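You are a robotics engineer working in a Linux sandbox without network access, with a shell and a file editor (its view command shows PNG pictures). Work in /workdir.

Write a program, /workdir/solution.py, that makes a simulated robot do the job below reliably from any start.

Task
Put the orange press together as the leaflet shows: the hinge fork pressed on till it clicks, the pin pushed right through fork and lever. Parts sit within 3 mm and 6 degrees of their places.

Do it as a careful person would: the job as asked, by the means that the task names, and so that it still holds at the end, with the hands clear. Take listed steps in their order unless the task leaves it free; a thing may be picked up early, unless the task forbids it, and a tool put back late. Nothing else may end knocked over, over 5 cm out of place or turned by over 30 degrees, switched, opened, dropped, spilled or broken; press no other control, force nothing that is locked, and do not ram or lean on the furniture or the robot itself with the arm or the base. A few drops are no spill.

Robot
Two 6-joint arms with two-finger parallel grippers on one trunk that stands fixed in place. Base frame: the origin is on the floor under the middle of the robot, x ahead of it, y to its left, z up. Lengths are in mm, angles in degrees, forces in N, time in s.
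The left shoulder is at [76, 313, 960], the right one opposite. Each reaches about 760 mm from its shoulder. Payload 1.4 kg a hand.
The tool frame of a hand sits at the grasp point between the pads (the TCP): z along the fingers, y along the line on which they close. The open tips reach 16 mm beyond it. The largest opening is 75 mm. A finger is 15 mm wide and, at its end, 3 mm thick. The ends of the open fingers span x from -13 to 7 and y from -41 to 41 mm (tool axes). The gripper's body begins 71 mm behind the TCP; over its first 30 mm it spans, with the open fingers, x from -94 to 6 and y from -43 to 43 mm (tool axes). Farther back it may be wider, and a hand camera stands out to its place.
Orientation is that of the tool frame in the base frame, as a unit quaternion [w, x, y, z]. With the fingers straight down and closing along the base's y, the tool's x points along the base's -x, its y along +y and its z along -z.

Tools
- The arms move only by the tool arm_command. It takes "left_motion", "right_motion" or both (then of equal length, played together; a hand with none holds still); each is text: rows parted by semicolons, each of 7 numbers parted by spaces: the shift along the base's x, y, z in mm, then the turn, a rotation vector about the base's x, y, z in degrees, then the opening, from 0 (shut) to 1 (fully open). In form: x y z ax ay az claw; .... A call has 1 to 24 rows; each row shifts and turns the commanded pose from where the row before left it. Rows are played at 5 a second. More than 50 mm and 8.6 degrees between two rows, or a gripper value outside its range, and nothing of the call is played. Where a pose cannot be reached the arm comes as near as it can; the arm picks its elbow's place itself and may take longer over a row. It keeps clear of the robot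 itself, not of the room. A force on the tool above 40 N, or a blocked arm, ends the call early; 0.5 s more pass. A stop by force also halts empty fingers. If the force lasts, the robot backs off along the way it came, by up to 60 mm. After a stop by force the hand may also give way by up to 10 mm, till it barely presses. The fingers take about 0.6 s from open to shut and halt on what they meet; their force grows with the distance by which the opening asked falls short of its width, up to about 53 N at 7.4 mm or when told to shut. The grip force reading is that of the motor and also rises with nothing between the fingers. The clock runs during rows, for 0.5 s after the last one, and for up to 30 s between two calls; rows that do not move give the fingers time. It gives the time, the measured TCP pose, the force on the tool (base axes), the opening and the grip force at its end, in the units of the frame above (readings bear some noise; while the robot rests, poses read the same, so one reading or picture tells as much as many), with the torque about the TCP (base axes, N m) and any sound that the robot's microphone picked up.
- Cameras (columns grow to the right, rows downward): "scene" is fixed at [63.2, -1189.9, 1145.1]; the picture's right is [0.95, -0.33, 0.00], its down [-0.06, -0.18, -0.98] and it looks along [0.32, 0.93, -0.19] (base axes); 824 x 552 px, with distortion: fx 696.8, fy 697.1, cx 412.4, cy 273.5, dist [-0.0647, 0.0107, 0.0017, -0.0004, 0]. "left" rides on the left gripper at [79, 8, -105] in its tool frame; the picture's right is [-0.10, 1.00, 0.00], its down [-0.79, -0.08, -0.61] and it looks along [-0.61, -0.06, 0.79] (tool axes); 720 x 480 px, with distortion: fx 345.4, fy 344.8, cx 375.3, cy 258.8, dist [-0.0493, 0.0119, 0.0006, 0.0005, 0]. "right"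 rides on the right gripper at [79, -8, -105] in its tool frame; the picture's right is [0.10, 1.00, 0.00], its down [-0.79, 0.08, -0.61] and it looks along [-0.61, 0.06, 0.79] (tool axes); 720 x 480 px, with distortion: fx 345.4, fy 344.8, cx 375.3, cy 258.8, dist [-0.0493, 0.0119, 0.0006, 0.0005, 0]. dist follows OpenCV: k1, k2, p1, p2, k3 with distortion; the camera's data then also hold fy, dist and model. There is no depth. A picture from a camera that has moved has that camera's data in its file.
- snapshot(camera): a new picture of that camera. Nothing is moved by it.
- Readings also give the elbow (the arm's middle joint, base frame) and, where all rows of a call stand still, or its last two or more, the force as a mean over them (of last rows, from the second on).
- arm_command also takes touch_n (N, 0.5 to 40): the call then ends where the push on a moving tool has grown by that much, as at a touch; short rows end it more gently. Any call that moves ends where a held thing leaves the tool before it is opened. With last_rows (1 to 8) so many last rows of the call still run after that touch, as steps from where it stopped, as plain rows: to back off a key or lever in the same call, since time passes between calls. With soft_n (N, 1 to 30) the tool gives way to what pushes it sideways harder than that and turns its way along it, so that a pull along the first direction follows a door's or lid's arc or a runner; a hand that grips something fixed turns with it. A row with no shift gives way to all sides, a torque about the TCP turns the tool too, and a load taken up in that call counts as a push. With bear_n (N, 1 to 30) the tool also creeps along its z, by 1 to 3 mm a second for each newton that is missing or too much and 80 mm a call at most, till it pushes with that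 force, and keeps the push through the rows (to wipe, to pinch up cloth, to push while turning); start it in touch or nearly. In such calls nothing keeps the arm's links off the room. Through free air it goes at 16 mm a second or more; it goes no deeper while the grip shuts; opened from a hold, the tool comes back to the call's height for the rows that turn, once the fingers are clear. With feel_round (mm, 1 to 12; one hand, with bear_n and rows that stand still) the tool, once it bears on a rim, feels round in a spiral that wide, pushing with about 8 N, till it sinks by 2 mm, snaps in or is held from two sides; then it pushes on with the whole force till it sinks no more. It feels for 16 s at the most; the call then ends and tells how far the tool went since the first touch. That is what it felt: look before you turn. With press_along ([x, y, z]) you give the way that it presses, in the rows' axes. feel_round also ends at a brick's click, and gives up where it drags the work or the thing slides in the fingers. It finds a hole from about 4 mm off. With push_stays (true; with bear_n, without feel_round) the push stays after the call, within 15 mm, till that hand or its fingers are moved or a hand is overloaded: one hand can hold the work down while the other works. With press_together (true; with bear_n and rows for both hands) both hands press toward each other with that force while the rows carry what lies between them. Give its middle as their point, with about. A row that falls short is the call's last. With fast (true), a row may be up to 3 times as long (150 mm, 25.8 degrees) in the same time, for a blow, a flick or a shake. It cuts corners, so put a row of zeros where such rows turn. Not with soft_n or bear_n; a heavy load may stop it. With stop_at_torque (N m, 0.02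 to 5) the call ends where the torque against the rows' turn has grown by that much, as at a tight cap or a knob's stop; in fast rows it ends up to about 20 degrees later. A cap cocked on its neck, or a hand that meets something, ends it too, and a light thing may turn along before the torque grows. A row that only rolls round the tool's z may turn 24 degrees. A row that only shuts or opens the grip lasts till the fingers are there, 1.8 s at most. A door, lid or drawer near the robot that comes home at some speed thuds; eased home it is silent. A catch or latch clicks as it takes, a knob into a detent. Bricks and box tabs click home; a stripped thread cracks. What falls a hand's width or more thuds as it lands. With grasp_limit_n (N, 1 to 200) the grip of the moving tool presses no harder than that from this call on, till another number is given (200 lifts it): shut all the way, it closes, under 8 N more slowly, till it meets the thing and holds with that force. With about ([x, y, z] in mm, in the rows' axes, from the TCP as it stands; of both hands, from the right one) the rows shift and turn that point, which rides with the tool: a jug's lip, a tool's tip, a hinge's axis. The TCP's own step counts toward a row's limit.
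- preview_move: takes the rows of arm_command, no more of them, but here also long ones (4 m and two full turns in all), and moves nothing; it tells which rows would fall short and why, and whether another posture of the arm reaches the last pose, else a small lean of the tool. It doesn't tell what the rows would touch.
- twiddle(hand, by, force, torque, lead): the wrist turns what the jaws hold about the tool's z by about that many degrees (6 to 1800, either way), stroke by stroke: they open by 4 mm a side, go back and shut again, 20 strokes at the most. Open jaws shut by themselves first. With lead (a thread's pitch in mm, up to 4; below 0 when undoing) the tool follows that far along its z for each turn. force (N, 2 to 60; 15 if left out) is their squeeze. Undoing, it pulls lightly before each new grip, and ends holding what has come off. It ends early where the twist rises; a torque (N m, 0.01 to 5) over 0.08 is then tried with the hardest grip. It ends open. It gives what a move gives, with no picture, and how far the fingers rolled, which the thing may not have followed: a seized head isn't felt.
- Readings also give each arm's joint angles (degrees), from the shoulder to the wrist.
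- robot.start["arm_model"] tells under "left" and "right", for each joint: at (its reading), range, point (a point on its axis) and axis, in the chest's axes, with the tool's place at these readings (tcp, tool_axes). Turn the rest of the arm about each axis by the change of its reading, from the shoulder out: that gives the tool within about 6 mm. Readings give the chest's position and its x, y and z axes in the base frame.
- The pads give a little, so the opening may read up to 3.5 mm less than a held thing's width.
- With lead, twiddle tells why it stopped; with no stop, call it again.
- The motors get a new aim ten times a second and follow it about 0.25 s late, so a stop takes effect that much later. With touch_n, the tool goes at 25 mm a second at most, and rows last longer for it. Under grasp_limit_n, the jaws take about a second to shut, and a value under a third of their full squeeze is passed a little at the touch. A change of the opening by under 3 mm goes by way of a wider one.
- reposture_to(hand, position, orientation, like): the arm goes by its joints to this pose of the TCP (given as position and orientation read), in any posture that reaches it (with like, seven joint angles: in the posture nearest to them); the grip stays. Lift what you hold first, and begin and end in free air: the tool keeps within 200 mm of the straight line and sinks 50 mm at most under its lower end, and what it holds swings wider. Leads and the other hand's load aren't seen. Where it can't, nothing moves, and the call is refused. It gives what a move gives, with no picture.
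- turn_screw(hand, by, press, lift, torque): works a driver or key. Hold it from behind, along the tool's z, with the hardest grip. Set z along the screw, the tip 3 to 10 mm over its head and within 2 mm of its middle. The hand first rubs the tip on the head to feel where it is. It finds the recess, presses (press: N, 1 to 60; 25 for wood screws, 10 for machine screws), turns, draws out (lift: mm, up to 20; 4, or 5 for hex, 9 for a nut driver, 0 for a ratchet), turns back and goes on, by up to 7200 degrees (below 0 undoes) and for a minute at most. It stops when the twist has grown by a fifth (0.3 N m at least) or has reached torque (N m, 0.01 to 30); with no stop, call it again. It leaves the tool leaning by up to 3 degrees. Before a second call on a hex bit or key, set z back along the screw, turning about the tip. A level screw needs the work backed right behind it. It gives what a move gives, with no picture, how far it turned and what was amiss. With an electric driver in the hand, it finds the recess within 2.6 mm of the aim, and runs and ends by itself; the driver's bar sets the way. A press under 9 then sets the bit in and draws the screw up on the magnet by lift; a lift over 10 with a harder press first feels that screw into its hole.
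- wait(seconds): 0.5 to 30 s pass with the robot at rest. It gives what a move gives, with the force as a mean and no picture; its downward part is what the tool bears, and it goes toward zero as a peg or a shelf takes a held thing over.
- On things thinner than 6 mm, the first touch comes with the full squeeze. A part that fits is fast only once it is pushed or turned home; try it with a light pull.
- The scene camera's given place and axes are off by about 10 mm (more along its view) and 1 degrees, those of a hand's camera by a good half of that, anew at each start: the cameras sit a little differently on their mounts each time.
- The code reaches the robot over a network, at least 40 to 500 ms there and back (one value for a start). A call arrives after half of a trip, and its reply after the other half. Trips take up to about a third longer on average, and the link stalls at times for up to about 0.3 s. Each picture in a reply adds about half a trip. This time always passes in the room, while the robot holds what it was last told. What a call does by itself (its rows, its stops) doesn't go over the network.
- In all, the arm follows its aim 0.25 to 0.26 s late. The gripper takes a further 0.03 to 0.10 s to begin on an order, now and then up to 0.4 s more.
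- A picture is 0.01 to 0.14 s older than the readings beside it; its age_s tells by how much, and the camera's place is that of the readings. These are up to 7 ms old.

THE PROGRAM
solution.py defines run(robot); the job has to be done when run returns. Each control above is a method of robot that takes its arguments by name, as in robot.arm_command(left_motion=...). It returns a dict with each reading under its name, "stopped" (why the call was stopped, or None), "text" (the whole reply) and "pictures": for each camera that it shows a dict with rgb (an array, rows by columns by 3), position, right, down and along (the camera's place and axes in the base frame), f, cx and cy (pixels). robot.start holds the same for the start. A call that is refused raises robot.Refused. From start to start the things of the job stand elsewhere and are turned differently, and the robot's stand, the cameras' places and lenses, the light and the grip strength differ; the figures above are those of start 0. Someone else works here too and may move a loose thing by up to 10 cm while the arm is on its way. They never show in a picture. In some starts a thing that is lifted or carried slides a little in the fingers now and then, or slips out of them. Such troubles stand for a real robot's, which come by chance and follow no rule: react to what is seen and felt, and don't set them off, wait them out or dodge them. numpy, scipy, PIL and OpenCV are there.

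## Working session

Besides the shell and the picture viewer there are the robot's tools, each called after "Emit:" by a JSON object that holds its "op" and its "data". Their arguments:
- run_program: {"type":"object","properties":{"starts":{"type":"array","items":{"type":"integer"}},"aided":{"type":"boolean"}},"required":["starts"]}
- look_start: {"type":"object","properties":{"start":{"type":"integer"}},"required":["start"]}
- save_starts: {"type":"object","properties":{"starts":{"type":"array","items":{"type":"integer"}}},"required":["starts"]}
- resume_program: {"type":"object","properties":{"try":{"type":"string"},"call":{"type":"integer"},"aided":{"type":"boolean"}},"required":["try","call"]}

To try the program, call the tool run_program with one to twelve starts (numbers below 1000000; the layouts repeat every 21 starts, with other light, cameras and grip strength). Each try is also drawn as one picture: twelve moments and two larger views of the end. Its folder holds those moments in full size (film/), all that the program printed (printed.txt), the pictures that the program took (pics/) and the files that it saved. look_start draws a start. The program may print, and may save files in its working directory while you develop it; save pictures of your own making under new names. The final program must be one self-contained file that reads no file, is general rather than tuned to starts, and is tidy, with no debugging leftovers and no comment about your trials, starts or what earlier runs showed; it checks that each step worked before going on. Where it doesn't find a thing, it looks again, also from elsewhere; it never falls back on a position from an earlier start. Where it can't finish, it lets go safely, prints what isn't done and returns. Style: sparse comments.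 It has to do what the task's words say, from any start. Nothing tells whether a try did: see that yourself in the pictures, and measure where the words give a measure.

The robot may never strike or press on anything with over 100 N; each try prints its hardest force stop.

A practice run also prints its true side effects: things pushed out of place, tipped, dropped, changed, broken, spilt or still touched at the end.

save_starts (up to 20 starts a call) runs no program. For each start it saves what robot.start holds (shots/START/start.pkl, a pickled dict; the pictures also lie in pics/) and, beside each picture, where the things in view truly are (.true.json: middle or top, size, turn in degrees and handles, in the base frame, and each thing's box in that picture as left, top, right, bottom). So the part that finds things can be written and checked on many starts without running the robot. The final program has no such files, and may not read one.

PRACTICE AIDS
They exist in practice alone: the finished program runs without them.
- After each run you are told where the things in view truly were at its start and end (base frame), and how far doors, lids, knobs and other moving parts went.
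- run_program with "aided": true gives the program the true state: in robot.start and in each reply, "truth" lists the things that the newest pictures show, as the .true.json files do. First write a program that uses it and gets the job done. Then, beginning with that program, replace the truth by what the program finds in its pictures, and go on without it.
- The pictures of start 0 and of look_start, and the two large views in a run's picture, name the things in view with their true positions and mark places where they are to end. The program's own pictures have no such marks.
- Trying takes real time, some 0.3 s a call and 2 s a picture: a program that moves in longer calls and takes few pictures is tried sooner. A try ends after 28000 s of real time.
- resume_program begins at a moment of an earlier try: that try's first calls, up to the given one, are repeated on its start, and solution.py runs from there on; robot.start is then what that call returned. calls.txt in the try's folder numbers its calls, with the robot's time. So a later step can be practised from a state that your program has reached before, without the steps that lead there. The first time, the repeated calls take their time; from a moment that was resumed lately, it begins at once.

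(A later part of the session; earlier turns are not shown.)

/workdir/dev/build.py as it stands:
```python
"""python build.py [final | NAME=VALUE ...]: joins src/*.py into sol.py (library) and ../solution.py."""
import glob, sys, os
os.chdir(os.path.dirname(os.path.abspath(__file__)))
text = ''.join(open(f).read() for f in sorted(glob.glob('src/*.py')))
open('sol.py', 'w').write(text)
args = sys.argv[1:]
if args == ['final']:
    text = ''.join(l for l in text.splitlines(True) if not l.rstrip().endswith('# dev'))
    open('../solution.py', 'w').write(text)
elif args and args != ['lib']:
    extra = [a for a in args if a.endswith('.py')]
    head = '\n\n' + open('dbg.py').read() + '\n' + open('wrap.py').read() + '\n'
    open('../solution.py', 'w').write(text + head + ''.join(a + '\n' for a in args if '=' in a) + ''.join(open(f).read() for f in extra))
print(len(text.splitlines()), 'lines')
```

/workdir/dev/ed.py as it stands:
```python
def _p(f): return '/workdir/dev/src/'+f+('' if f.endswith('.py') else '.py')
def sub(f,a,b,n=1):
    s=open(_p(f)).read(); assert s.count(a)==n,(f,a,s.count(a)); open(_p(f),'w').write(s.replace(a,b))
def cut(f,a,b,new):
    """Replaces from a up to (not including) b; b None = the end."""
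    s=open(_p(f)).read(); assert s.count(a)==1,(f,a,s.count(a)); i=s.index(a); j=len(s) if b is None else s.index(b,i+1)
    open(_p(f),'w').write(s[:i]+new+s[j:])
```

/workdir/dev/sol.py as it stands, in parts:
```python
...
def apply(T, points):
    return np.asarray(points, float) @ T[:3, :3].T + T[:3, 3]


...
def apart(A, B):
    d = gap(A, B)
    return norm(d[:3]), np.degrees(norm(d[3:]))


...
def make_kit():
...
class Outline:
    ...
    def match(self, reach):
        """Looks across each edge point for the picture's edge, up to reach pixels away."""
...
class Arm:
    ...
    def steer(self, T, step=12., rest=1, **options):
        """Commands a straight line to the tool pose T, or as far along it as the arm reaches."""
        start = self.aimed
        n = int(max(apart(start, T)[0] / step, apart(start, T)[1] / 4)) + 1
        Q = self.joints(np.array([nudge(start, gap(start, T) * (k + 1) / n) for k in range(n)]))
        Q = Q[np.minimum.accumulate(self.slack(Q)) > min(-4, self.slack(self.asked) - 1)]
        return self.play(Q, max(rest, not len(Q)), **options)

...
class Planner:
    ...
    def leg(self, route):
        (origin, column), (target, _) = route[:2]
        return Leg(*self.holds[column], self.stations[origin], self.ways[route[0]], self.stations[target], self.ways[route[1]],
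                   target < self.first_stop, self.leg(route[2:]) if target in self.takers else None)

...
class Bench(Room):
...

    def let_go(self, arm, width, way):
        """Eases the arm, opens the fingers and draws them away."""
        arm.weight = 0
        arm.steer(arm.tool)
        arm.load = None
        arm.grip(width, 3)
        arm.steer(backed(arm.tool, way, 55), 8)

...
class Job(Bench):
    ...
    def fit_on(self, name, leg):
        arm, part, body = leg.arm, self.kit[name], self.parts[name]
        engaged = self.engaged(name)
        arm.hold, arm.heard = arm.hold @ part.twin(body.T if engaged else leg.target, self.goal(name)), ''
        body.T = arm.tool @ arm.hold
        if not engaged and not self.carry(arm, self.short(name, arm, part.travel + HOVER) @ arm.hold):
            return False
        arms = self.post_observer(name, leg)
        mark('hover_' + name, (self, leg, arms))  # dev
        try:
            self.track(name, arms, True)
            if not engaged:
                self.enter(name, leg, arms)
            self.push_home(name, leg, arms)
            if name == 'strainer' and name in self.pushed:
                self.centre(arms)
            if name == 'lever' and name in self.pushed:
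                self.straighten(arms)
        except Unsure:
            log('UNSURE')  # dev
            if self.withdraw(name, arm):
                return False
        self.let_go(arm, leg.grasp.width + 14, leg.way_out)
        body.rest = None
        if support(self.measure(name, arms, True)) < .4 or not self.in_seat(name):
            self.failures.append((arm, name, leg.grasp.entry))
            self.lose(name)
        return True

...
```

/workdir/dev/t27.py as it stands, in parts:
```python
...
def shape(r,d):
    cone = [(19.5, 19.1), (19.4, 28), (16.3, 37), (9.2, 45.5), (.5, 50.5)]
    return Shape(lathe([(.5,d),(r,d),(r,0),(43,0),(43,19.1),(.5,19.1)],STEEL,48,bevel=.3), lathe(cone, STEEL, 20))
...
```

```bash
cd /workdir/dev; python toff.py 046 | head -12; sed -n 108,137p ../runs/046_start141/log.txt | cut -c1-150; sed -n '/^def make_kit/,/^    return/p' src/c_kit.py
```

```text
046_start129 | ring  0.3,-0.4 | funnel -0.4,-0.4 | strainer -0.4,-0.5 | Ifork -0.3, 0.0 | Ilever -0.5,-0.1 | Ipin -0.0,-0.5 -1.3,-1.0 -0.5,-0.1
046_start138 | ring  0.1,-0.5 | funnel -0.1,-1.2 | strainer -0.8,-0.6 | Ifork -0.9,-0.3 | Ilever -0.7,-0.5 | Ipin  0.1,-0.8 -0.6,-1.0 -0.7,-0.6
046_start139 | ring  0.3,-0.2 | funnel -0.7,-0.8 | strainer -1.0,-0.7 | Ifork -1.1,-0.8 | Ilever -1.3,-1.0 | Ipin -0.1,-0.5 -0.5,-1.5 -1.4,-1.1
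046_start141 | ring  0.5,-0.0 | funnel  0.8, 0.6 | strainer -2.1,-1.5 | Ifork -2.7,-1.7 | Ilever -2.2,-2.4 | Ipin -0.2,-1.0 -0.6,-1.7 -2.2,-2.4
046_start142 | ring  0.1,-0.4 | funnel -0.6,-0.5 | strainer -0.5,-1.4 | Ifork -1.4,-0.1 | Ilever -1.6, 0.0 | Ipin -0.0,-0.2 -1.3, 0.4 -1.8, 0.1
046_start143 | ring  0.5,-0.5 | funnel -1.9,-0.5 | strainer  1.5, 0.8 | Ifork  1.2, 0.4 | Ilever  1.2, 0.8 | Ipin -0.1,-1.2  0.9,-1.2  1.2, 0.7
046_start144 | ring  0.3,-0.3 | funnel -1.1,-0.6 | strainer  0.5, 0.1 | Ifork  0.6, 0.1 | Ilever  0.5, 0.1 | Ipin -0.1,-0.9 -0.1,-1.2  0.5, 0.2
046_start145 | ring  0.2, 0.2 | funnel  0.3,-0.0 | strainer  0.2, 0.6 | Ifork -0.1, 0.9 | Ilever -0.0, 0.7 | Ipin -0.2,-0.7 -0.2,-1.3 -0.0, 0.5
046_start146 | ring  0.2,-0.1 | funnel -0.2, 1.2 | strainer -0.2, 0.4 | Ifork -0.4, 0.1 | Ilever -0.2,-0.6 | Ipin -0.7,-1.0 -0.9,-1.2 -0.4,-0.7
046_start147 | ring  0.2,-0.4 | funnel -0.9,-0.2 | strainer  0.1, 0.1 | Ifork -0.1, 0.9 | Ilever  0.3, 0.6 | Ipin -0.0,-0.7 -0.4,-1.3 -0.1, 0.5
046_start148 | ring  0.3,-0.4 | funnel -0.2,-0.1 | strainer -0.8,-0.0 | Ifork -0.6, 0.5 | Ilever -0.8, 0.4 | Ipin  0.1,-0.9 -1.0,-1.5 -0.9, 0.2
046_start149 | ring  0.2,-0.9 | funnel -1.2,-0.4 | strainer -0.6, 0.7 | Ifork -0.6, 1.3 | Ilever -1.2, 1.5 | Ipin  0.1,-0.2 -0.8, 0.7 -0.9, 1.5
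[188 365s] take miss [-31.8  -0.9 -46.3  -0.1   0.1  -0.1]
[192 370s] respot strainer 0.80 [-0.6 -1.6 -0.7 -0.1  0.   2.3]
[192 370s] take miss [ 1.5  0.8 -1.7 -0.1  0.   0. ]
[193 372s] gripped 38.1 60.6
[195 374s] feel 0.77 [-0.1 -0.  -1.2  0.3 -0.   0.5]
[197 380s] feel 0.84 [-0.  -0.   0.3 -0.2  0.4 -0. ]
[200 386s] measure 0.99/25 0.00/0 0.89/102 0.77/218 0.83/261 0.97/100 0.97/51 0.94/137 0.78/182 0.88/141 [ 0.4 -2.2 -0.3] [ 0.7  0.2 -0.4]
[200 386s] skid [-0.5 -0.4  0. ] [-0.7 -0.7  0. ]
[206 395s] measure 0.90/35 0.00/0 0.89/117 0.86/175 0.83/259 0.96/101 0.98/51 0.95/137 0.75/161 0.86/143 [0.2 0.6 0.3] [0.1 0.1 0.2]
[206 395s] poised 0.5 3.3 [ 2.3 -0.3  0. ] 0.1
[212 403s] measure 0.96/31 0.00/0 0.90/117 0.85/181 0.83/255 0.95/102 0.98/51 0.95/136 0.77/154 0.88/142 [ 0.4  0.1 -0.2] [ 0.1  0.1 -0.1]
[212 403s] poised 0.3 2.4 [1.6 0.7 0. ] 0.1
[219 414s] measure 1.00/27 0.00/0 0.89/118 0.86/180 0.83/255 0.96/101 0.98/51 0.95/138 0.75/157 0.88/141 [0.  0.2 0.1] [0.  0.2 0. ]
[219 414s] poised 0.6 3.5 [1.9 0.6 0. ] 0.1
[225 422s] measure 0.97/30 0.00/0 0.90/118 0.85/175 0.85/262 0.96/101 0.99/51 0.96/139 0.74/151 0.85/138 [ 0.4  0.3 -0.1] [ 0.1 -0.   0.1]
[225 422s] poised 0.7 1.5 [1.6 1.1 0. ] 0.3
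[226 425s] touch -5.7 [1.3 1.  0. ] [ 2.1 -0.6 -1. ]
[227 426s] rub 0 -12.7 [3.1 2.7 0. ] [-0.9  0.3 -1.5]
[229 426s] measure 0.69/65 0.00/0 0.89/67 0.93/164 0.78/173 0.95/102 0.99/51 0.94/132 0.90/84 0.84/97 [ 0.7 -0.8  0.2] [0.9 0.2 0.5]
[229 426s] entered 0 -12.4 [1.6 1.5 0. ] 1.3 [-0.9  0.3 -1.5]
[230 429s] slid 0.9 [-0.9 -0.7  0. ] [-0.2 -0.4 -0.8]
[233 431s] measure 0.85/82 0.00/0 0.89/77 0.94/194 0.66/94 0.96/101 0.98/52 0.93/132 0.82/163 0.79/40 [-0.  -0.   0.5] [-0.5 -0.2  0.1]
[233 431s] home 0 0.0 0.5 [ 0.2 -0.3  0. ] 0.7 [0.7 0.3 1.9] 
[233 431s] centre [1.  0.3 0. ] (0.4637559839112555, array([ 0.2, -0.3,  0. ]), 0.6671350004799385)
[238 438s] measure 0.84/81 0.00/0 0.89/78 0.95/195 0.66/90 0.96/103 0.99/52 0.93/134 0.80/163 0.78/37 [0.  0.4 0. ] [-0.3 -0.1 -0.1]
[238 438s] centre [0.6 0.2 0. ] (0.1852912381649503, array([-0.2, -0.5,  0. ]), 0.9110976995261939)
[243 444s] measure 0.79/39 0.00/0 0.86/43 0.88/225 0.74/135 0.96/103 0.99/52 0.93/132 0.89/167 0.84/71 [-0.  -0.7 -0. ] [-0.3  0.2  0. ]
[243 444s] seat? strainer 0.1 [0.5 0.9 0. ] 1.4
[243 444s] seat? strainer 0.1 [0.5 0.9 0. ] 1.4
[243 444s] seat? fork -125.9 [-140.4  171.2    0. ] 144.9
def make_kit():
    at = lambda *p: np.array(p, float)
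    ends = [np.eye(4), pose(rot(X, 180), 74 * Z)]
    tube = pinches(at(0, 0, 64), Y, 26.5, 9, 120, cost=.4) + pinches(at(0, 0, 52), Y, 26.5, 9, 80)
    collar = pinches(at(0, 0, 18), Y, 30, 11) + pinches(at(0, 0, 26), X, 30, 9, 60, spare=20, cost=.5)
    band = (pinches(at(-43.5, 0, 5.3), X, 8, 2.5, step=30, cost=2, firm=False)
            + pinches(at(-43.5, 0, 5.5), Z, 9.6, 8, 60, 30, X, cost=3, firm=False))
    far = [g for g in pinches(at(-43.5, 0, 5.3), X, 8, 0, 50, 5, floor=.5, cost=2.5, firm=False) if g.T[2, 2] > -.8]
    round_ring = [pose(rot(Z, a), RING_X * X) for a in range(-120, 121, 15)]
    band, far = copies(band, round_ring[::2]), copies(far, round_ring)
    rim = pinches(at(45.4, 0, 54), X, 3, 10, 70, spare=22)
    neck = pinches(at(0, 22.5, 28), X, 70.5, 5, 0, toward=Z, cost=4, firm=False)
    cone = pinches(at(0, 0, 27), X, 38, 0, 50, floor=20, spare=18)
    edge = pinches(at(33, 0, 9.5), Z, 19, 6, 60, 30, -X, spare=20, cost=2, firm=False)
    wall = pinches(at(41.3, 0, 5), X, 3.4, 8, 60, 20, Z, spare=22, cost=2, firm=False)
    cheeks = (pinches(at(0, 0, 29), Y, 30, 12) + pinches(at(0, 0, 15), Y, 30, 10, cost=.8)
              + pinches(at(3, 0, 21), X, 35.5, 10, cost=.8))
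    bar = [g for x in (-60, -85, -110) for g in pinches(at(x, 0, 6.5), Y, 16, 8, 60, cost=abs(x + 85) / 50)]
    handle = copies(pinches(at(-142, 0, 0), Y, 23, 9, 45, 15, cost=2), spins(X, 15))
    head = pinches(at(0, -13.5, 0), X, 20.5, 0, 50, floor=-8.5)
    shaft = pinches(at(0, 16, 0), X, 7.7, 0, 50, floor=-8.5, cost=3, firm=False)
    shaft += askew(pinches(at(0, 21, 0), X, 7.7, 0, 40, floor=-8.5, spare=34, cost=4, firm=False), at(0, 21, 0), 40)
    flats = pinches(at(0, -11, 0), Z, 18, 8, 180, 20, X, cost=2)
    return {
```

```bash
cd /workdir/dev; sed -n '/^class Arm/,$p' src/e_arm.py | sed -n '1,235p' | grep -v "# dev"
```

```text
class Arm:
    """One arm. 'Read' poses and joints are the motors'; all others are corrected by what the camera has seen."""

    # Joint offsets, sag of four joints per metre of lever, shoulder shift, tool nudge.
    PRIOR = np.r_[np.zeros(6), np.radians([0, 0, 8, 0]), np.zeros(9)]
    SPREAD = np.r_[np.radians([1.2, 1.2, 1.2, 2.5, 2.5, 2.5, 1.5, 1.5, 5, 4]), [1.] * 3, [.8] * 3, np.radians([.3] * 3)]
    SOFTNESS = np.radians([.7, .7, .9, 5.5, 5.7, 8]) / 1000

    def __init__(self, robot, side):
        self.robot, self.side, self.sign = robot, side, 1 if side == 'left' else -1
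        start = robot.start
        model = start['arm_model'][side]
        live = [k for k, axis in enumerate(model['axis']) if any(axis)]
        chest = pose(rigid(np.transpose(start['chest axes'])), start['chest position'])
        self.home, self.range = np.radians(model['at'])[live], np.radians(model['range'])[live]
        self.point, self.axis = apply(chest, model['point'])[live], unit(np.array(model['axis'])[live] @ chest[:3, :3].T)
        self.flange = chest @ pose(rigid(np.transpose(model['tool_axes'])), model['tcp'])
        self.wrist = self.point[4] + self.axis[4] * (self.axis[4] @ (self.point[5] - self.point[4]))
        self.errors, self.bias, self.sightings = self.PRIOR.copy(), np.eye(4), []
        self.load, self.hold, self.pinch, self.weight = None, None, 0., 0.
        self.parked, self.heard, self.lag = False, '', np.zeros(6)
        self.note(start)
        self.command, self.opening = self.read.copy(), 75.
        picture = start['pictures'][side]
        self.mount = self.drawn_mount = inv(self.read) @ camera_pose(picture)
        fingers = picture['rgb'][-50:].reshape(-1, 3).astype(float)
        white = np.median(fingers[fingers.sum(1) < np.percentile(fingers.sum(1), 70)], 0)
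        self.white = (white + 1) / (white[0] + 1)

    def chain(self, q):
        """Tool poses, joint points and joint axes for rows of joint angles."""
        q = np.atleast_2d(q)
        R, t, points, axes = np.tile(np.eye(3), (len(q), 1, 1)), np.zeros((len(q), 3)), [], []
        for p, a, angle in zip(self.point, self.axis, (q - self.home).T):
            points.append(R @ p + t)
            axes.append(R @ a)
            K, angle = skew(a), angle[:, None, None]
            R = R @ (np.eye(3) + np.sin(angle) * K + (1 - np.cos(angle)) * (K @ K))
            t = points[-1] - R @ p
        T = np.tile(np.eye(4), (len(q), 1, 1))
        T[:, :3, :3], T[:, :3, 3] = R, t
        return T @ self.flange, np.stack(points, 1), np.stack(axes, 1)

    def solve(self, T):
        """Joint angles, elbow up, for tool poses; the elbow is stretched where they are too far."""
        T = np.reshape(T, (-1, 4, 4))
        P, A, n = self.point, self.axis, self.axis[1]
        x0, z0 = self.flange[:3, 0], self.flange[:3, 2]
        wrist = T[:, :3, :3] @ apply(inv(self.flange), self.wrist) + T[:, :3, 3]
        swing = angle_about(A[0], self.wrist - P[0], wrist - P[0])
        wrist, x, z = [turned(v, A[0], -swing) for v in (wrist - P[0], T[:, :3, 0], T[:, :3, 2])]
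        pitch = angle_about(n, z0, z)
        span = wrist + P[0] - turned(self.wrist - P[3], n, pitch) - P[1]
        upper, fore = P[2] - P[1], P[3] - P[2]
        bend = (dot(span, span) - upper @ upper - fore @ fore) / (2 * norm(upper) * norm(fore))
        elbow = np.arccos(np.clip(bend, -1, 1)) - angle_about(n, upper, fore)
        shoulder = angle_about(n, upper + turned(fore, n, elbow), span)
        x, z = turned(x, n, -pitch), turned(z, n, -pitch)
        yaw = angle_about(A[4], z0, z)
        roll = angle_about(A[5], x0, turned(x, A[4], -yaw))
        q = self.home + np.c_[swing, shoulder, elbow, pitch - shoulder - elbow, yaw, roll]
        middle = self.range.mean(1)
        return (q - middle + np.pi) % (2 * np.pi) - np.pi + middle

    def slack(self, q):
        """Degrees left to the nearest joint limit or to a stretched elbow."""
        low, high = np.degrees(q - self.range[:, 0]), np.degrees(self.range[:, 1] - q)
        return np.minimum(low - [0, 0, 24, 0, 12, 0], high - [0, 0, 12, 0, 12, 0]).min(-1)

    def offsets(self, q, errors):
        T, points, axes = self.chain(q)
        hand = T[:, :3, :3] @ [-44, 0, -120] + T[:, :3, 3]
        lever = dot(axes, cross(hand[:, None] - points, -Z)) / 1000
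        return errors[:6] + lever * np.r_[0, errors[6:10], 0]

    def tools(self, q, errors=None):
        """Where the tool is at these read joint angles."""
        e = self.errors if errors is None else errors
        return shift(e[10:13]) @ self.chain(q + self.offsets(q, e))[0] @ nudge(np.eye(4), e[13:]) @ self.bias

    def joints(self, T):
        """The read joint angles that bring the tool to these poses."""
        e = self.errors
        q = self.solve(shift(-e[10:13]) @ T @ inv(nudge(np.eye(4), e[13:]) @ self.bias))
        return q - self.offsets(q - e[:6], e)

    @property
    def q(self):
        return self.solve(self.read)[0]

    @property
    def tool(self):
        return self.tools(self.q)[0]

    def give(self, q, point, force):
        """How far the joints yield to a force on a point of the tool."""
        T, points, axes = self.chain(q)
        lever = (T[:, :3, :3] @ point + T[:, :3, 3])[:, None] - points
        return (self.SOFTNESS * dot(axes, cross(lever, np.reshape(force, (-1, 1, 3))))).reshape(np.shape(q))

    def droop(self, q):
        return 0 * q if self.load is None else self.give(q, apply(self.hold, self.load.shape.middle), -self.weight * Z)

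    @property
    def asked(self):
        q = self.solve(self.command)[0]
        return q + self.droop(q)

    @property
    def aimed(self):
        return self.tools(self.asked)[0]

    def note(self, reply):
        quaternion = np.roll(reply[self.side + '_orientation'], -1)
        self.read = pose(Rotation.from_quat(quaternion).as_matrix(), reply[self.side + '_position'])
        self.width, self.force = reply[self.side + '_gripper_width'], np.array(reply[self.side + '_wrist_force'])
        self.reply = reply
        if self.load is not None:
            self.load.T = self.tool @ self.hold

    def commands(self, Q):
        low, high = self.range.T
        return self.chain(np.clip(Q - self.droop(Q), low + np.radians([.3, .3, 17, .3, .3, .3]), high - np.radians(.3)))[0]

    def play(self, Q, rest=1, **options):
        """Asks for these read joint angles, a row each. Returns why the arm stopped early, if it did."""
        poses = [self.command]
        for T in self.commands(Q) if len(Q) else []:
            last, d = poses[-1], gap(poses[-1], T)
            n = int(max(norm(d[:3]) / 48, np.degrees(norm(d[3:])) / 8.4)) + 1
            poses += [nudge(last, d * (k + 1) / n) for k in range(n)]
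        poses += poses[-1:] * rest
        rows = [gap(A, B) * np.r_[1, 1, 1, np.degrees([1, 1, 1])] for A, B in zip(poses, poses[1:])]
        for k in range(0, len(rows), 24):
            text = ';'.join(' '.join('%.3f' % v for v in (*row, self.opening / 75)) for row in rows[k:k + 24])
            self.note(self.robot.arm_command(**{self.side + '_motion': text}, **options))
            stopped = self.reply['stopped'] or 'out of reach' in self.reply['text'] and 'out of reach'
            self.command, self.heard = poses[min(k + 24, len(rows))], self.heard + str(self.reply.get('heard', ''))
            emptied = self.width < max(self.pinch - 2.7, .3 * self.pinch) or 'left the tool' in str(stopped)
            if self.load is not None and emptied:
                self.load = None
                self.anchor()
                self.grip(self.pinch + 14)
                raise Dropped
            if stopped:
                self.anchor()
                return stopped

    def anchor(self):
        """Sets the command anew to where the arm is, since a stop leaves it unknown."""
        self.command, T = self.read.copy(), self.commands(self.q[None])[0]
        with suppress(self.robot.Refused):
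            self.note(self.robot.reposture_to(
                hand=self.side, position=T[:3, 3].tolist(), like=list(self.reply[self.side + '_joint angles']),
                orientation=np.roll(Rotation.from_matrix(T[:3, :3]).as_quat(), 1).tolist()))
            self.command = T

    def steer(self, T, step=12., rest=1, **options):
        """Commands a straight line to the tool pose T, or as far along it as the arm reaches."""
        start = self.aimed
        n = int(max(apart(start, T)[0] / step, apart(start, T)[1] / 4)) + 1
        Q = self.joints(np.array([nudge(start, gap(start, T) * (k + 1) / n) for k in range(n)]))
        Q = Q[np.minimum.accumulate(self.slack(Q)) > min(-4, self.slack(self.asked) - 1)]
        return self.play(Q, max(rest, not len(Q)), **options)

    def settle(self, T, within=1., tries=3, way=None, point=np.zeros(3), weights=np.eye(3)):
        """Brings a point of the tool to its place in T by the readings; False if it is blocked. With a way, each try
        ends in a run-up along it, so that the joints' friction does not bend a move that goes on that way."""
        goal = self.joints(T)[0]
        back = np.zeros((1, 6)) if way is None else np.outer([1, 1, .5, 0], self.joints(shifted(T, -12 * way))[0] - goal)
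        if self.slack(goal) < -4:
            return False
        if apart(self.aimed, T)[0] > 7 or apart(self.tool, T)[0] > 5 or np.abs(goal - self.q).max() > .07:
            self.steer(T) if way is None else self.play(goal + back)
        for k in range(tries):
            error, ahead = goal - self.q, apply(T, point) - apply(self.tool, point)
            miss = norm(weights @ ahead) + .2 * apart(self.tool, T)[1]
            if miss < within * (1 + .06 * k) or np.abs(error).max() > .1:
                break
            self.play(self.asked + error * max(.9 - .15 * k, .35) + back)
            if way is None and self.force @ unit(ahead) < -9:
                self.steer(self.tool)
                return False
        self.lag = np.clip(self.asked - self.q, -.04, .04)
        return True

    def press(self, poses, point, forces, step=5.):
        """Goes through tool poses, commanding each so far beyond that a point of the tool presses with its force."""
        Q = self.joints(poses)
        Q += self.lag + self.give(Q, point, forces)
        n = int(apart(self.aimed, self.tools(Q[:1])[0])[0] / step) + 1
        return self.play(np.r_[np.linspace(self.asked, Q[0], n + 1)[1:-1], Q])

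    def grip(self, opening, rows=2, **options):
        self.opening = float(np.clip(opening, 0, 75))
        return self.play([], rows, **options)

    def look(self):
        picture = self.robot.snapshot(camera=self.side)['pictures'][self.side]
        self.read = camera_pose(picture) @ inv(self.drawn_mount)
        view = View(picture, self.tool @ self.mount, self.white, Body(self.fingers, inv(self.mount)))
        view.arm, view.q, self.view = self, self.q, view
        if self.load is not None:
            self.load.T = self.tool @ self.hold
        return view

    def imagine(self, T, width=None):
        """The view that the camera would have from the pose T."""
        return View(self.view.picture, T, hand=Body(hand_shape(self.side, round(width or self.width)), inv(self.mount)))

    @property
    def fingers(self):
        return hand_shape(self.side, round(self.width))

    def trust(self, view):
        """Corrects the arm, near this posture, by the camera pose that a fit gave the view."""
        self.bias = self.bias @ inv(self.tools(view.q)[0]) @ view.T @ inv(self.mount)

    def find_mount(self, views):
        """Places the camera on the hand by the outlines of the fingers."""
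        hands = [Body(v.hand.shape, np.eye(4), rims_only=True) for v in views]
        for v in views:
            v.T, v.hand = self.drawn_mount, None
        d = np.arange(-16.5, 17, 1.5)
        shifts = np.stack(np.meshgrid(d, d, d), -1).reshape(-1, 3)
        outlines = [Outline(v, hand, step=8) for v, hand in zip(views, hands)]
        score = sum(o.rate(o.view.project(o.P - shifts[:, None])) for o in outlines)
        for v in views:
            v.T = shift(shifts[score.argmax()]) @ v.T
        ties = [Tie(views[0], 6, .5, T=self.drawn_mount)] + [Tie(v, .02, .01, views[0]) for v in views[1:]]
```

```bash
cd /workdir/dev; python - <<'E'
import pickle
C=pickle.load(open('/workdir/runs/046_start141/calls.pkl','rb'))
print(type(C),len(C)); 
for i in range(232,243):
    c=C[i]; print(i,str(c)[:420] if i==238 else '')
E
sed -n 234,245p ../runs/046_start141/calls.txt | cut -c1-220
```

```text
<class 'list'> 401
232 
233 
234 
235 
236 
237 
238 ('arm_command', {'left_motion': '-0.623 2.876 -2.135 0.396 0.612 -0.075 0.000;0.000 0.000 0.000 0.000 0.000 0.000 0.000'}, {'stopped': None, 'text': "time_s: 440.3\nleft_position: [510.7, 30.3, 883.7]\nleft_orientation: [0.212, 0.617, 0.729, -0.207]\nleft_wrist_force: [4.1, -1.8, 0.0]\nleft_ft_torque: [0.0, 0.01, 0.03]\nleft_gripper_width: 38.0\nleft_grip_force: 59.8\nleft_joint angles: [25.3, 49.1, 0.0, 58.5, 53.0, 
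239 
240 
241 
242 
234 434.3 s arm_command
235 436.1 s arm_command
236 437.9 s arm_command
237 438.2 s snapshot
238 438.6 s snapshot
239 440.3 s arm_command
240 441.9 s arm_command
241 444.3 s arm_command
242 444.6 s snapshot
243 445.1 s snapshot
244 450.0 s arm_command
245 454.7 s arm_command
```

```bash
cd /workdir/dev; cat > ease.py <<'E'
import sys,glob,pickle,re,numpy as np
from sol import *
np.set_printoptions(precision=1,suppress=True,linewidth=200,sign=' ')
K=make_kit(); S=[]
for d in sorted(sum([glob.glob('/workdir/runs/%s*'%p) for p in sys.argv[1:]],[])):
    L=[l for l in open(d+'/log.txt') if '] centre' in l]
    if not L: continue
    n=int(re.match(r'\[(\d+)',L[-1])[1])
    C=pickle.load(open(d+'/calls.pkl','rb')); F=pickle.load(open(d+'/fits.pkl','rb'))
    side='left' if 'left_motion' in C[n][1] else 'right'
    k=n-1
    while C[k][0]!='arm_command': k-=1
    P=lambda c:np.array(c[2][side+'_position'])
    off=[]
    for c,tag,O in F:
        T={o['name']:o['T'] for o in O}
        if tag=='measure' and 'strainer' in T and 'fork' not in T:
            off.append((c,(apply(T['strainer'],K['strainer'].shape.middle*[0,0,1])-apply(T['base']@K['strainer'].seat,K['strainer'].shape.middle*[0,0,1]))[:2]))
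    cmd=np.array(C[n][1][side+'_motion'].split(';')[0].split()[:3],float)
    print(d[-12:],side[0],len(L),'cmd',cmd,'moved',P(C[n])-P(C[k]),'open',P(C[n+1])-P(C[n]),'held',off[-2][1],'free',off[-1][1])
    S.append(np.r_[(P(C[n])-P(C[k]))[:2],off[-1][1]-off[-2][1],off[-1][1]])
S=np.array(S); print(S.mean(0),S.std(0)); print(np.corrcoef(S.T)[:2,2:4].round(2))
E
python ease.py 044 045 046
```

```text
044_start116 l 3 cmd [-2.3 -0.  -2.6] moved [-1.5 -0.2  0.3] open [-0.3 -0.4 -0.1] held [ 0.  -0.3] free [-1.3  0.4]
044_start117 l 4 cmd [-3.6  0.  -0.8] moved [-0.5 -0.3  0.2] open [ 0.7  0.  -0.2] held [-0.   0.7] free [-1.1  0.2]
044_start118 l 2 cmd [-2.9  1.6 -2.8] moved [-0.3  0.7 -0.2] open [ 0.  -0.1  0. ] held [-0.2  0.7] free [-0.2  0.8]
044_start120 l 1 cmd [ 2.7 -3.4  8.3] moved [-1.  -0.1  0.4] open [-0.4 -0.1 -0.1] held [ 0.  -0.1] free [-0.9  0.2]
044_start121 l 4 cmd [-2.1  1.5 -1.5] moved [-0.1  0.3 -0.3] open [ 0.   0.1 -0.1] held [-1.3 -0.3] free [-1.3 -0.2]
044_start122 l 4 cmd [-0.6 -0.7  1.2] moved [-0.3 -0.3  0. ] open [ 0.1  0.1  0.1] held [-1.   0.3] free [-1.   0.4]
044_start123 l 4 cmd [-0.5  0.2 -1.8] moved [-0.1 -0.1 -0.1] open [ 0.1 -0.6  0.7] held [ 1.3  0.5] free [ 1.6  0.6]
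044_start124 r 3 cmd [-2.2  0.4  1.1] moved [-1.4  0.1 -0.1] open [-0.2  0.1 -0.1] held [-0.2  0.5] free [-0.9  0.1]
044_start125 l 3 cmd [-3.4  1.3  0.1] moved [-0.1 -0.2  0.1] open [-0.4  0.3 -0.9] held [ 1.  -0.3] free [ 0.7  0.1]
044_start224 l 1 cmd [ 2.5 -3.7  7.5] moved [ 0.   0.2  0.3] open [ 0.4 -0.8 -0.7] held [-0.  0.] free [-0.1  0.2]
044_start245 l 4 cmd [-1.3  0.9 -4.4] moved [-0.2 -0.1 -1.2] open [ 0.8 -1.2  0.9] held [ 0.2 -0.3] free [-0.2 -1. ]
044_start266 l 1 cmd [ 3.2 -2.4  5.3] moved [ 0.3 -0.7 -0.3] open [ 0.5  0.8  0.8] held [-0.5  0.3] free [-0.3  0.1]
045_start126 l 3 cmd [-2.6  1.2 -4.1] moved [-0.3 -0.2 -1. ] open [ 0.3  0.   1.6] held [ 0.3 -0. ] free [-0.   0.5]
045_start127 l 1 cmd [ 2.1 -0.8  6.4] moved [ 0.1  0.3  1. ] open [ 0.   0.4 -1.6] held [-1.   0.3] free [-0.8  0.7]
045_start128 l 4 cmd [-2.1  0.7 -2.3] moved [-1.1  0.3 -1.4] open [ 0.1  0.   0.1] held [-0.6 -1. ] free [-1.2 -0.4]
045_start129 l 1 cmd [ 2.7 -4.3  8.2] moved [-0.1 -0.2  0.3] open [-0.5  0.4 -0.9] held [-0.3  0.2] free [-0.6  0.4]
045_start130 l 4 cmd [-1.3 -0.7  0. ] moved [-0.2 -0.3  0. ] open [ 0.5 -0.1  0.3] held [-0.3  0.1] free [-0.1 -0. ]
045_start131 l 4 cmd [ 0.5 -0.6  0.9] moved [-0.3 -0.5  0.7] open [ 0.1  0.1 -0.3] held [ 0.7  0.2] free [ 0.7  0.5]
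045_start132 l 4 cmd [-2.7  1.5 -1.9] moved [-0.9  0.5 -1.4] open [ 0.2 -0.2  0.2] held [ 0.4  0.9] free [-0.5  1.5]
045_start133 l 2 cmd [ 0.3  0.2 -0.9] moved [ 0.   0.6  0. ] open [ 0.4  0.4  0.9] held [-0.1  0. ] free [-0.2  0.3]
045_start134 l 1 cmd [ 2.1 -1.9  5.4] moved [-0.1 -0.4  0.3] open [-0.4  0.1 -0.5] held [ 0.2 -0.1] free [ 0.2  0.1]
045_start135 l 2 cmd [-1.9  1.3 -4.6] moved [ 0.4  0.  -0.2] open [ 0.7  0.   0.1] held [-0.2 -0.1] free [-0.2 -0.1]
045_start136 l 1 cmd [ 3.7 -3.7  6.4] moved [-0.1 -0.9  0.3] open [ 0.2  0.1  0. ] held [-0.5 -0.1] free [-0.5 -0.3]
045_start137 l 4 cmd [-2.1  1.5 -3.9] moved [ 0.2  0.1 -0.2] open [-0.6  0.  -0.7] held [-0.2 -0.6] free [ 0.  -0.7]
046_start129 l 2 cmd [-0.3 -0.2 -0.5] moved [-0.3 -0.3  0. ] open [ 0.2  0.2  0. ] held [-0.5  0.1] free [-0.5  0.4]
046_start138 l 4 cmd [-0.3  3.6 -1.2] moved [-0.2  1.7  0.3] open [ 0.   0.4 -0.1] held [-0.3  0.3] free [-0.6  0.8]
046_start139 l 3 cmd [-0.7  1.1 -0. ] moved [-0.6  0.7 -0.9] open [ 0.5 -0.5  0.1] held [ 0.2 -0.4] free [-0.7  1. ]
046_start141 l 2 cmd [-0.6  2.9 -2.1] moved [-0.6  1.7  0. ] open [ 0.1 -0.4  0.2] held [-0.4  1. ] free [-1.5  2.2]
046_start142 l 2 cmd [-2.3  2.1 -2.4] moved [-1.3  0.  -0.3] open [-0.1  0.7 -0.3] held [-1. -0.] free [-1.4  0.5]
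046_start143 l 4 cmd [-0.1  1.  -1.2] moved [-0.4 -0.5 -0.2] open [ 0.2  0.6  0. ] held [ 0.6 -1.4] free [ 0.9 -1.4]
046_start144 l 4 cmd [-1.7  1.5 -4.1] moved [ 0.1  0.  -0.6] open [ 0.7 -0.1  0.5] held [-0.3 -0.2] free [ 0.1 -0.5]
046_start145 l 1 cmd [ 3.6 -3.   7.1] moved [ 0.8 -0.2  0.7] open [ 0.1  0.   0.1] held [ 0.1  0.1] free [ 0.6 -0.2]
046_start146 l 2 cmd [-3.   3.9 -2.9] moved [ 0.4  0.4 -1.2] open [-0.3  1.5  0.3] held [ 0.1  0. ] free [ 0.4  0.2]
046_start147 l 1 cmd [ 2.6 -1.8  6.2] moved [ 0.4 -0.7  0.8] open [ 0.   0.1 -0.2] held [-0.3 -0.2] free [ 0.  -0.1]
046_start148 l 1 cmd [ 3.3 -1.9  6.8] moved [ 0.4  0.4  0.3] open [-0.1 -0.1  0.1] held [-0.2  0.8] free [-0.   0.8]
046_start149 l 1 cmd [ 2.8 -2.3  5.6] moved [ 0.  -1.   0.1] open [ 0.6  0.2  0.8] held [ 0.5  0.7] free [ 0.7  0.6]
[-0.2  0.  -0.2  0.2 -0.3  0.2] [ 0.5  0.6  0.5  0.4  0.7  0.6]
[[ 0.8 -0.4]
 [-0.3  0.5]]
```

```bash
cd /workdir/dev; cat > p26.py <<'E'
from ed import *
sub('i_parts','''    def let_go(self, arm, width, way):
        """Eases the arm, opens the fingers and draws them away."""
        arm.weight = 0
        arm.steer(arm.tool)
''','''    def let_go(self, arm, width, way, strain=0.):
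        """Eases the arm unless it lags its command by less than strain, opens the fingers and draws them away."""
        arm.weight = 0
        if apart(arm.aimed, arm.tool)[0] >= strain:
            arm.steer(arm.tool)
''')
sub('j_job',"        self.let_go(arm, leg.grasp.width + 14, leg.way_out)\n","        self.let_go(arm, leg.grasp.width + 14, leg.way_out, strain=6 * (name == 'strainer'))\n")
E
python p26.py; python build.py dev
```

```text
2315 lines
```

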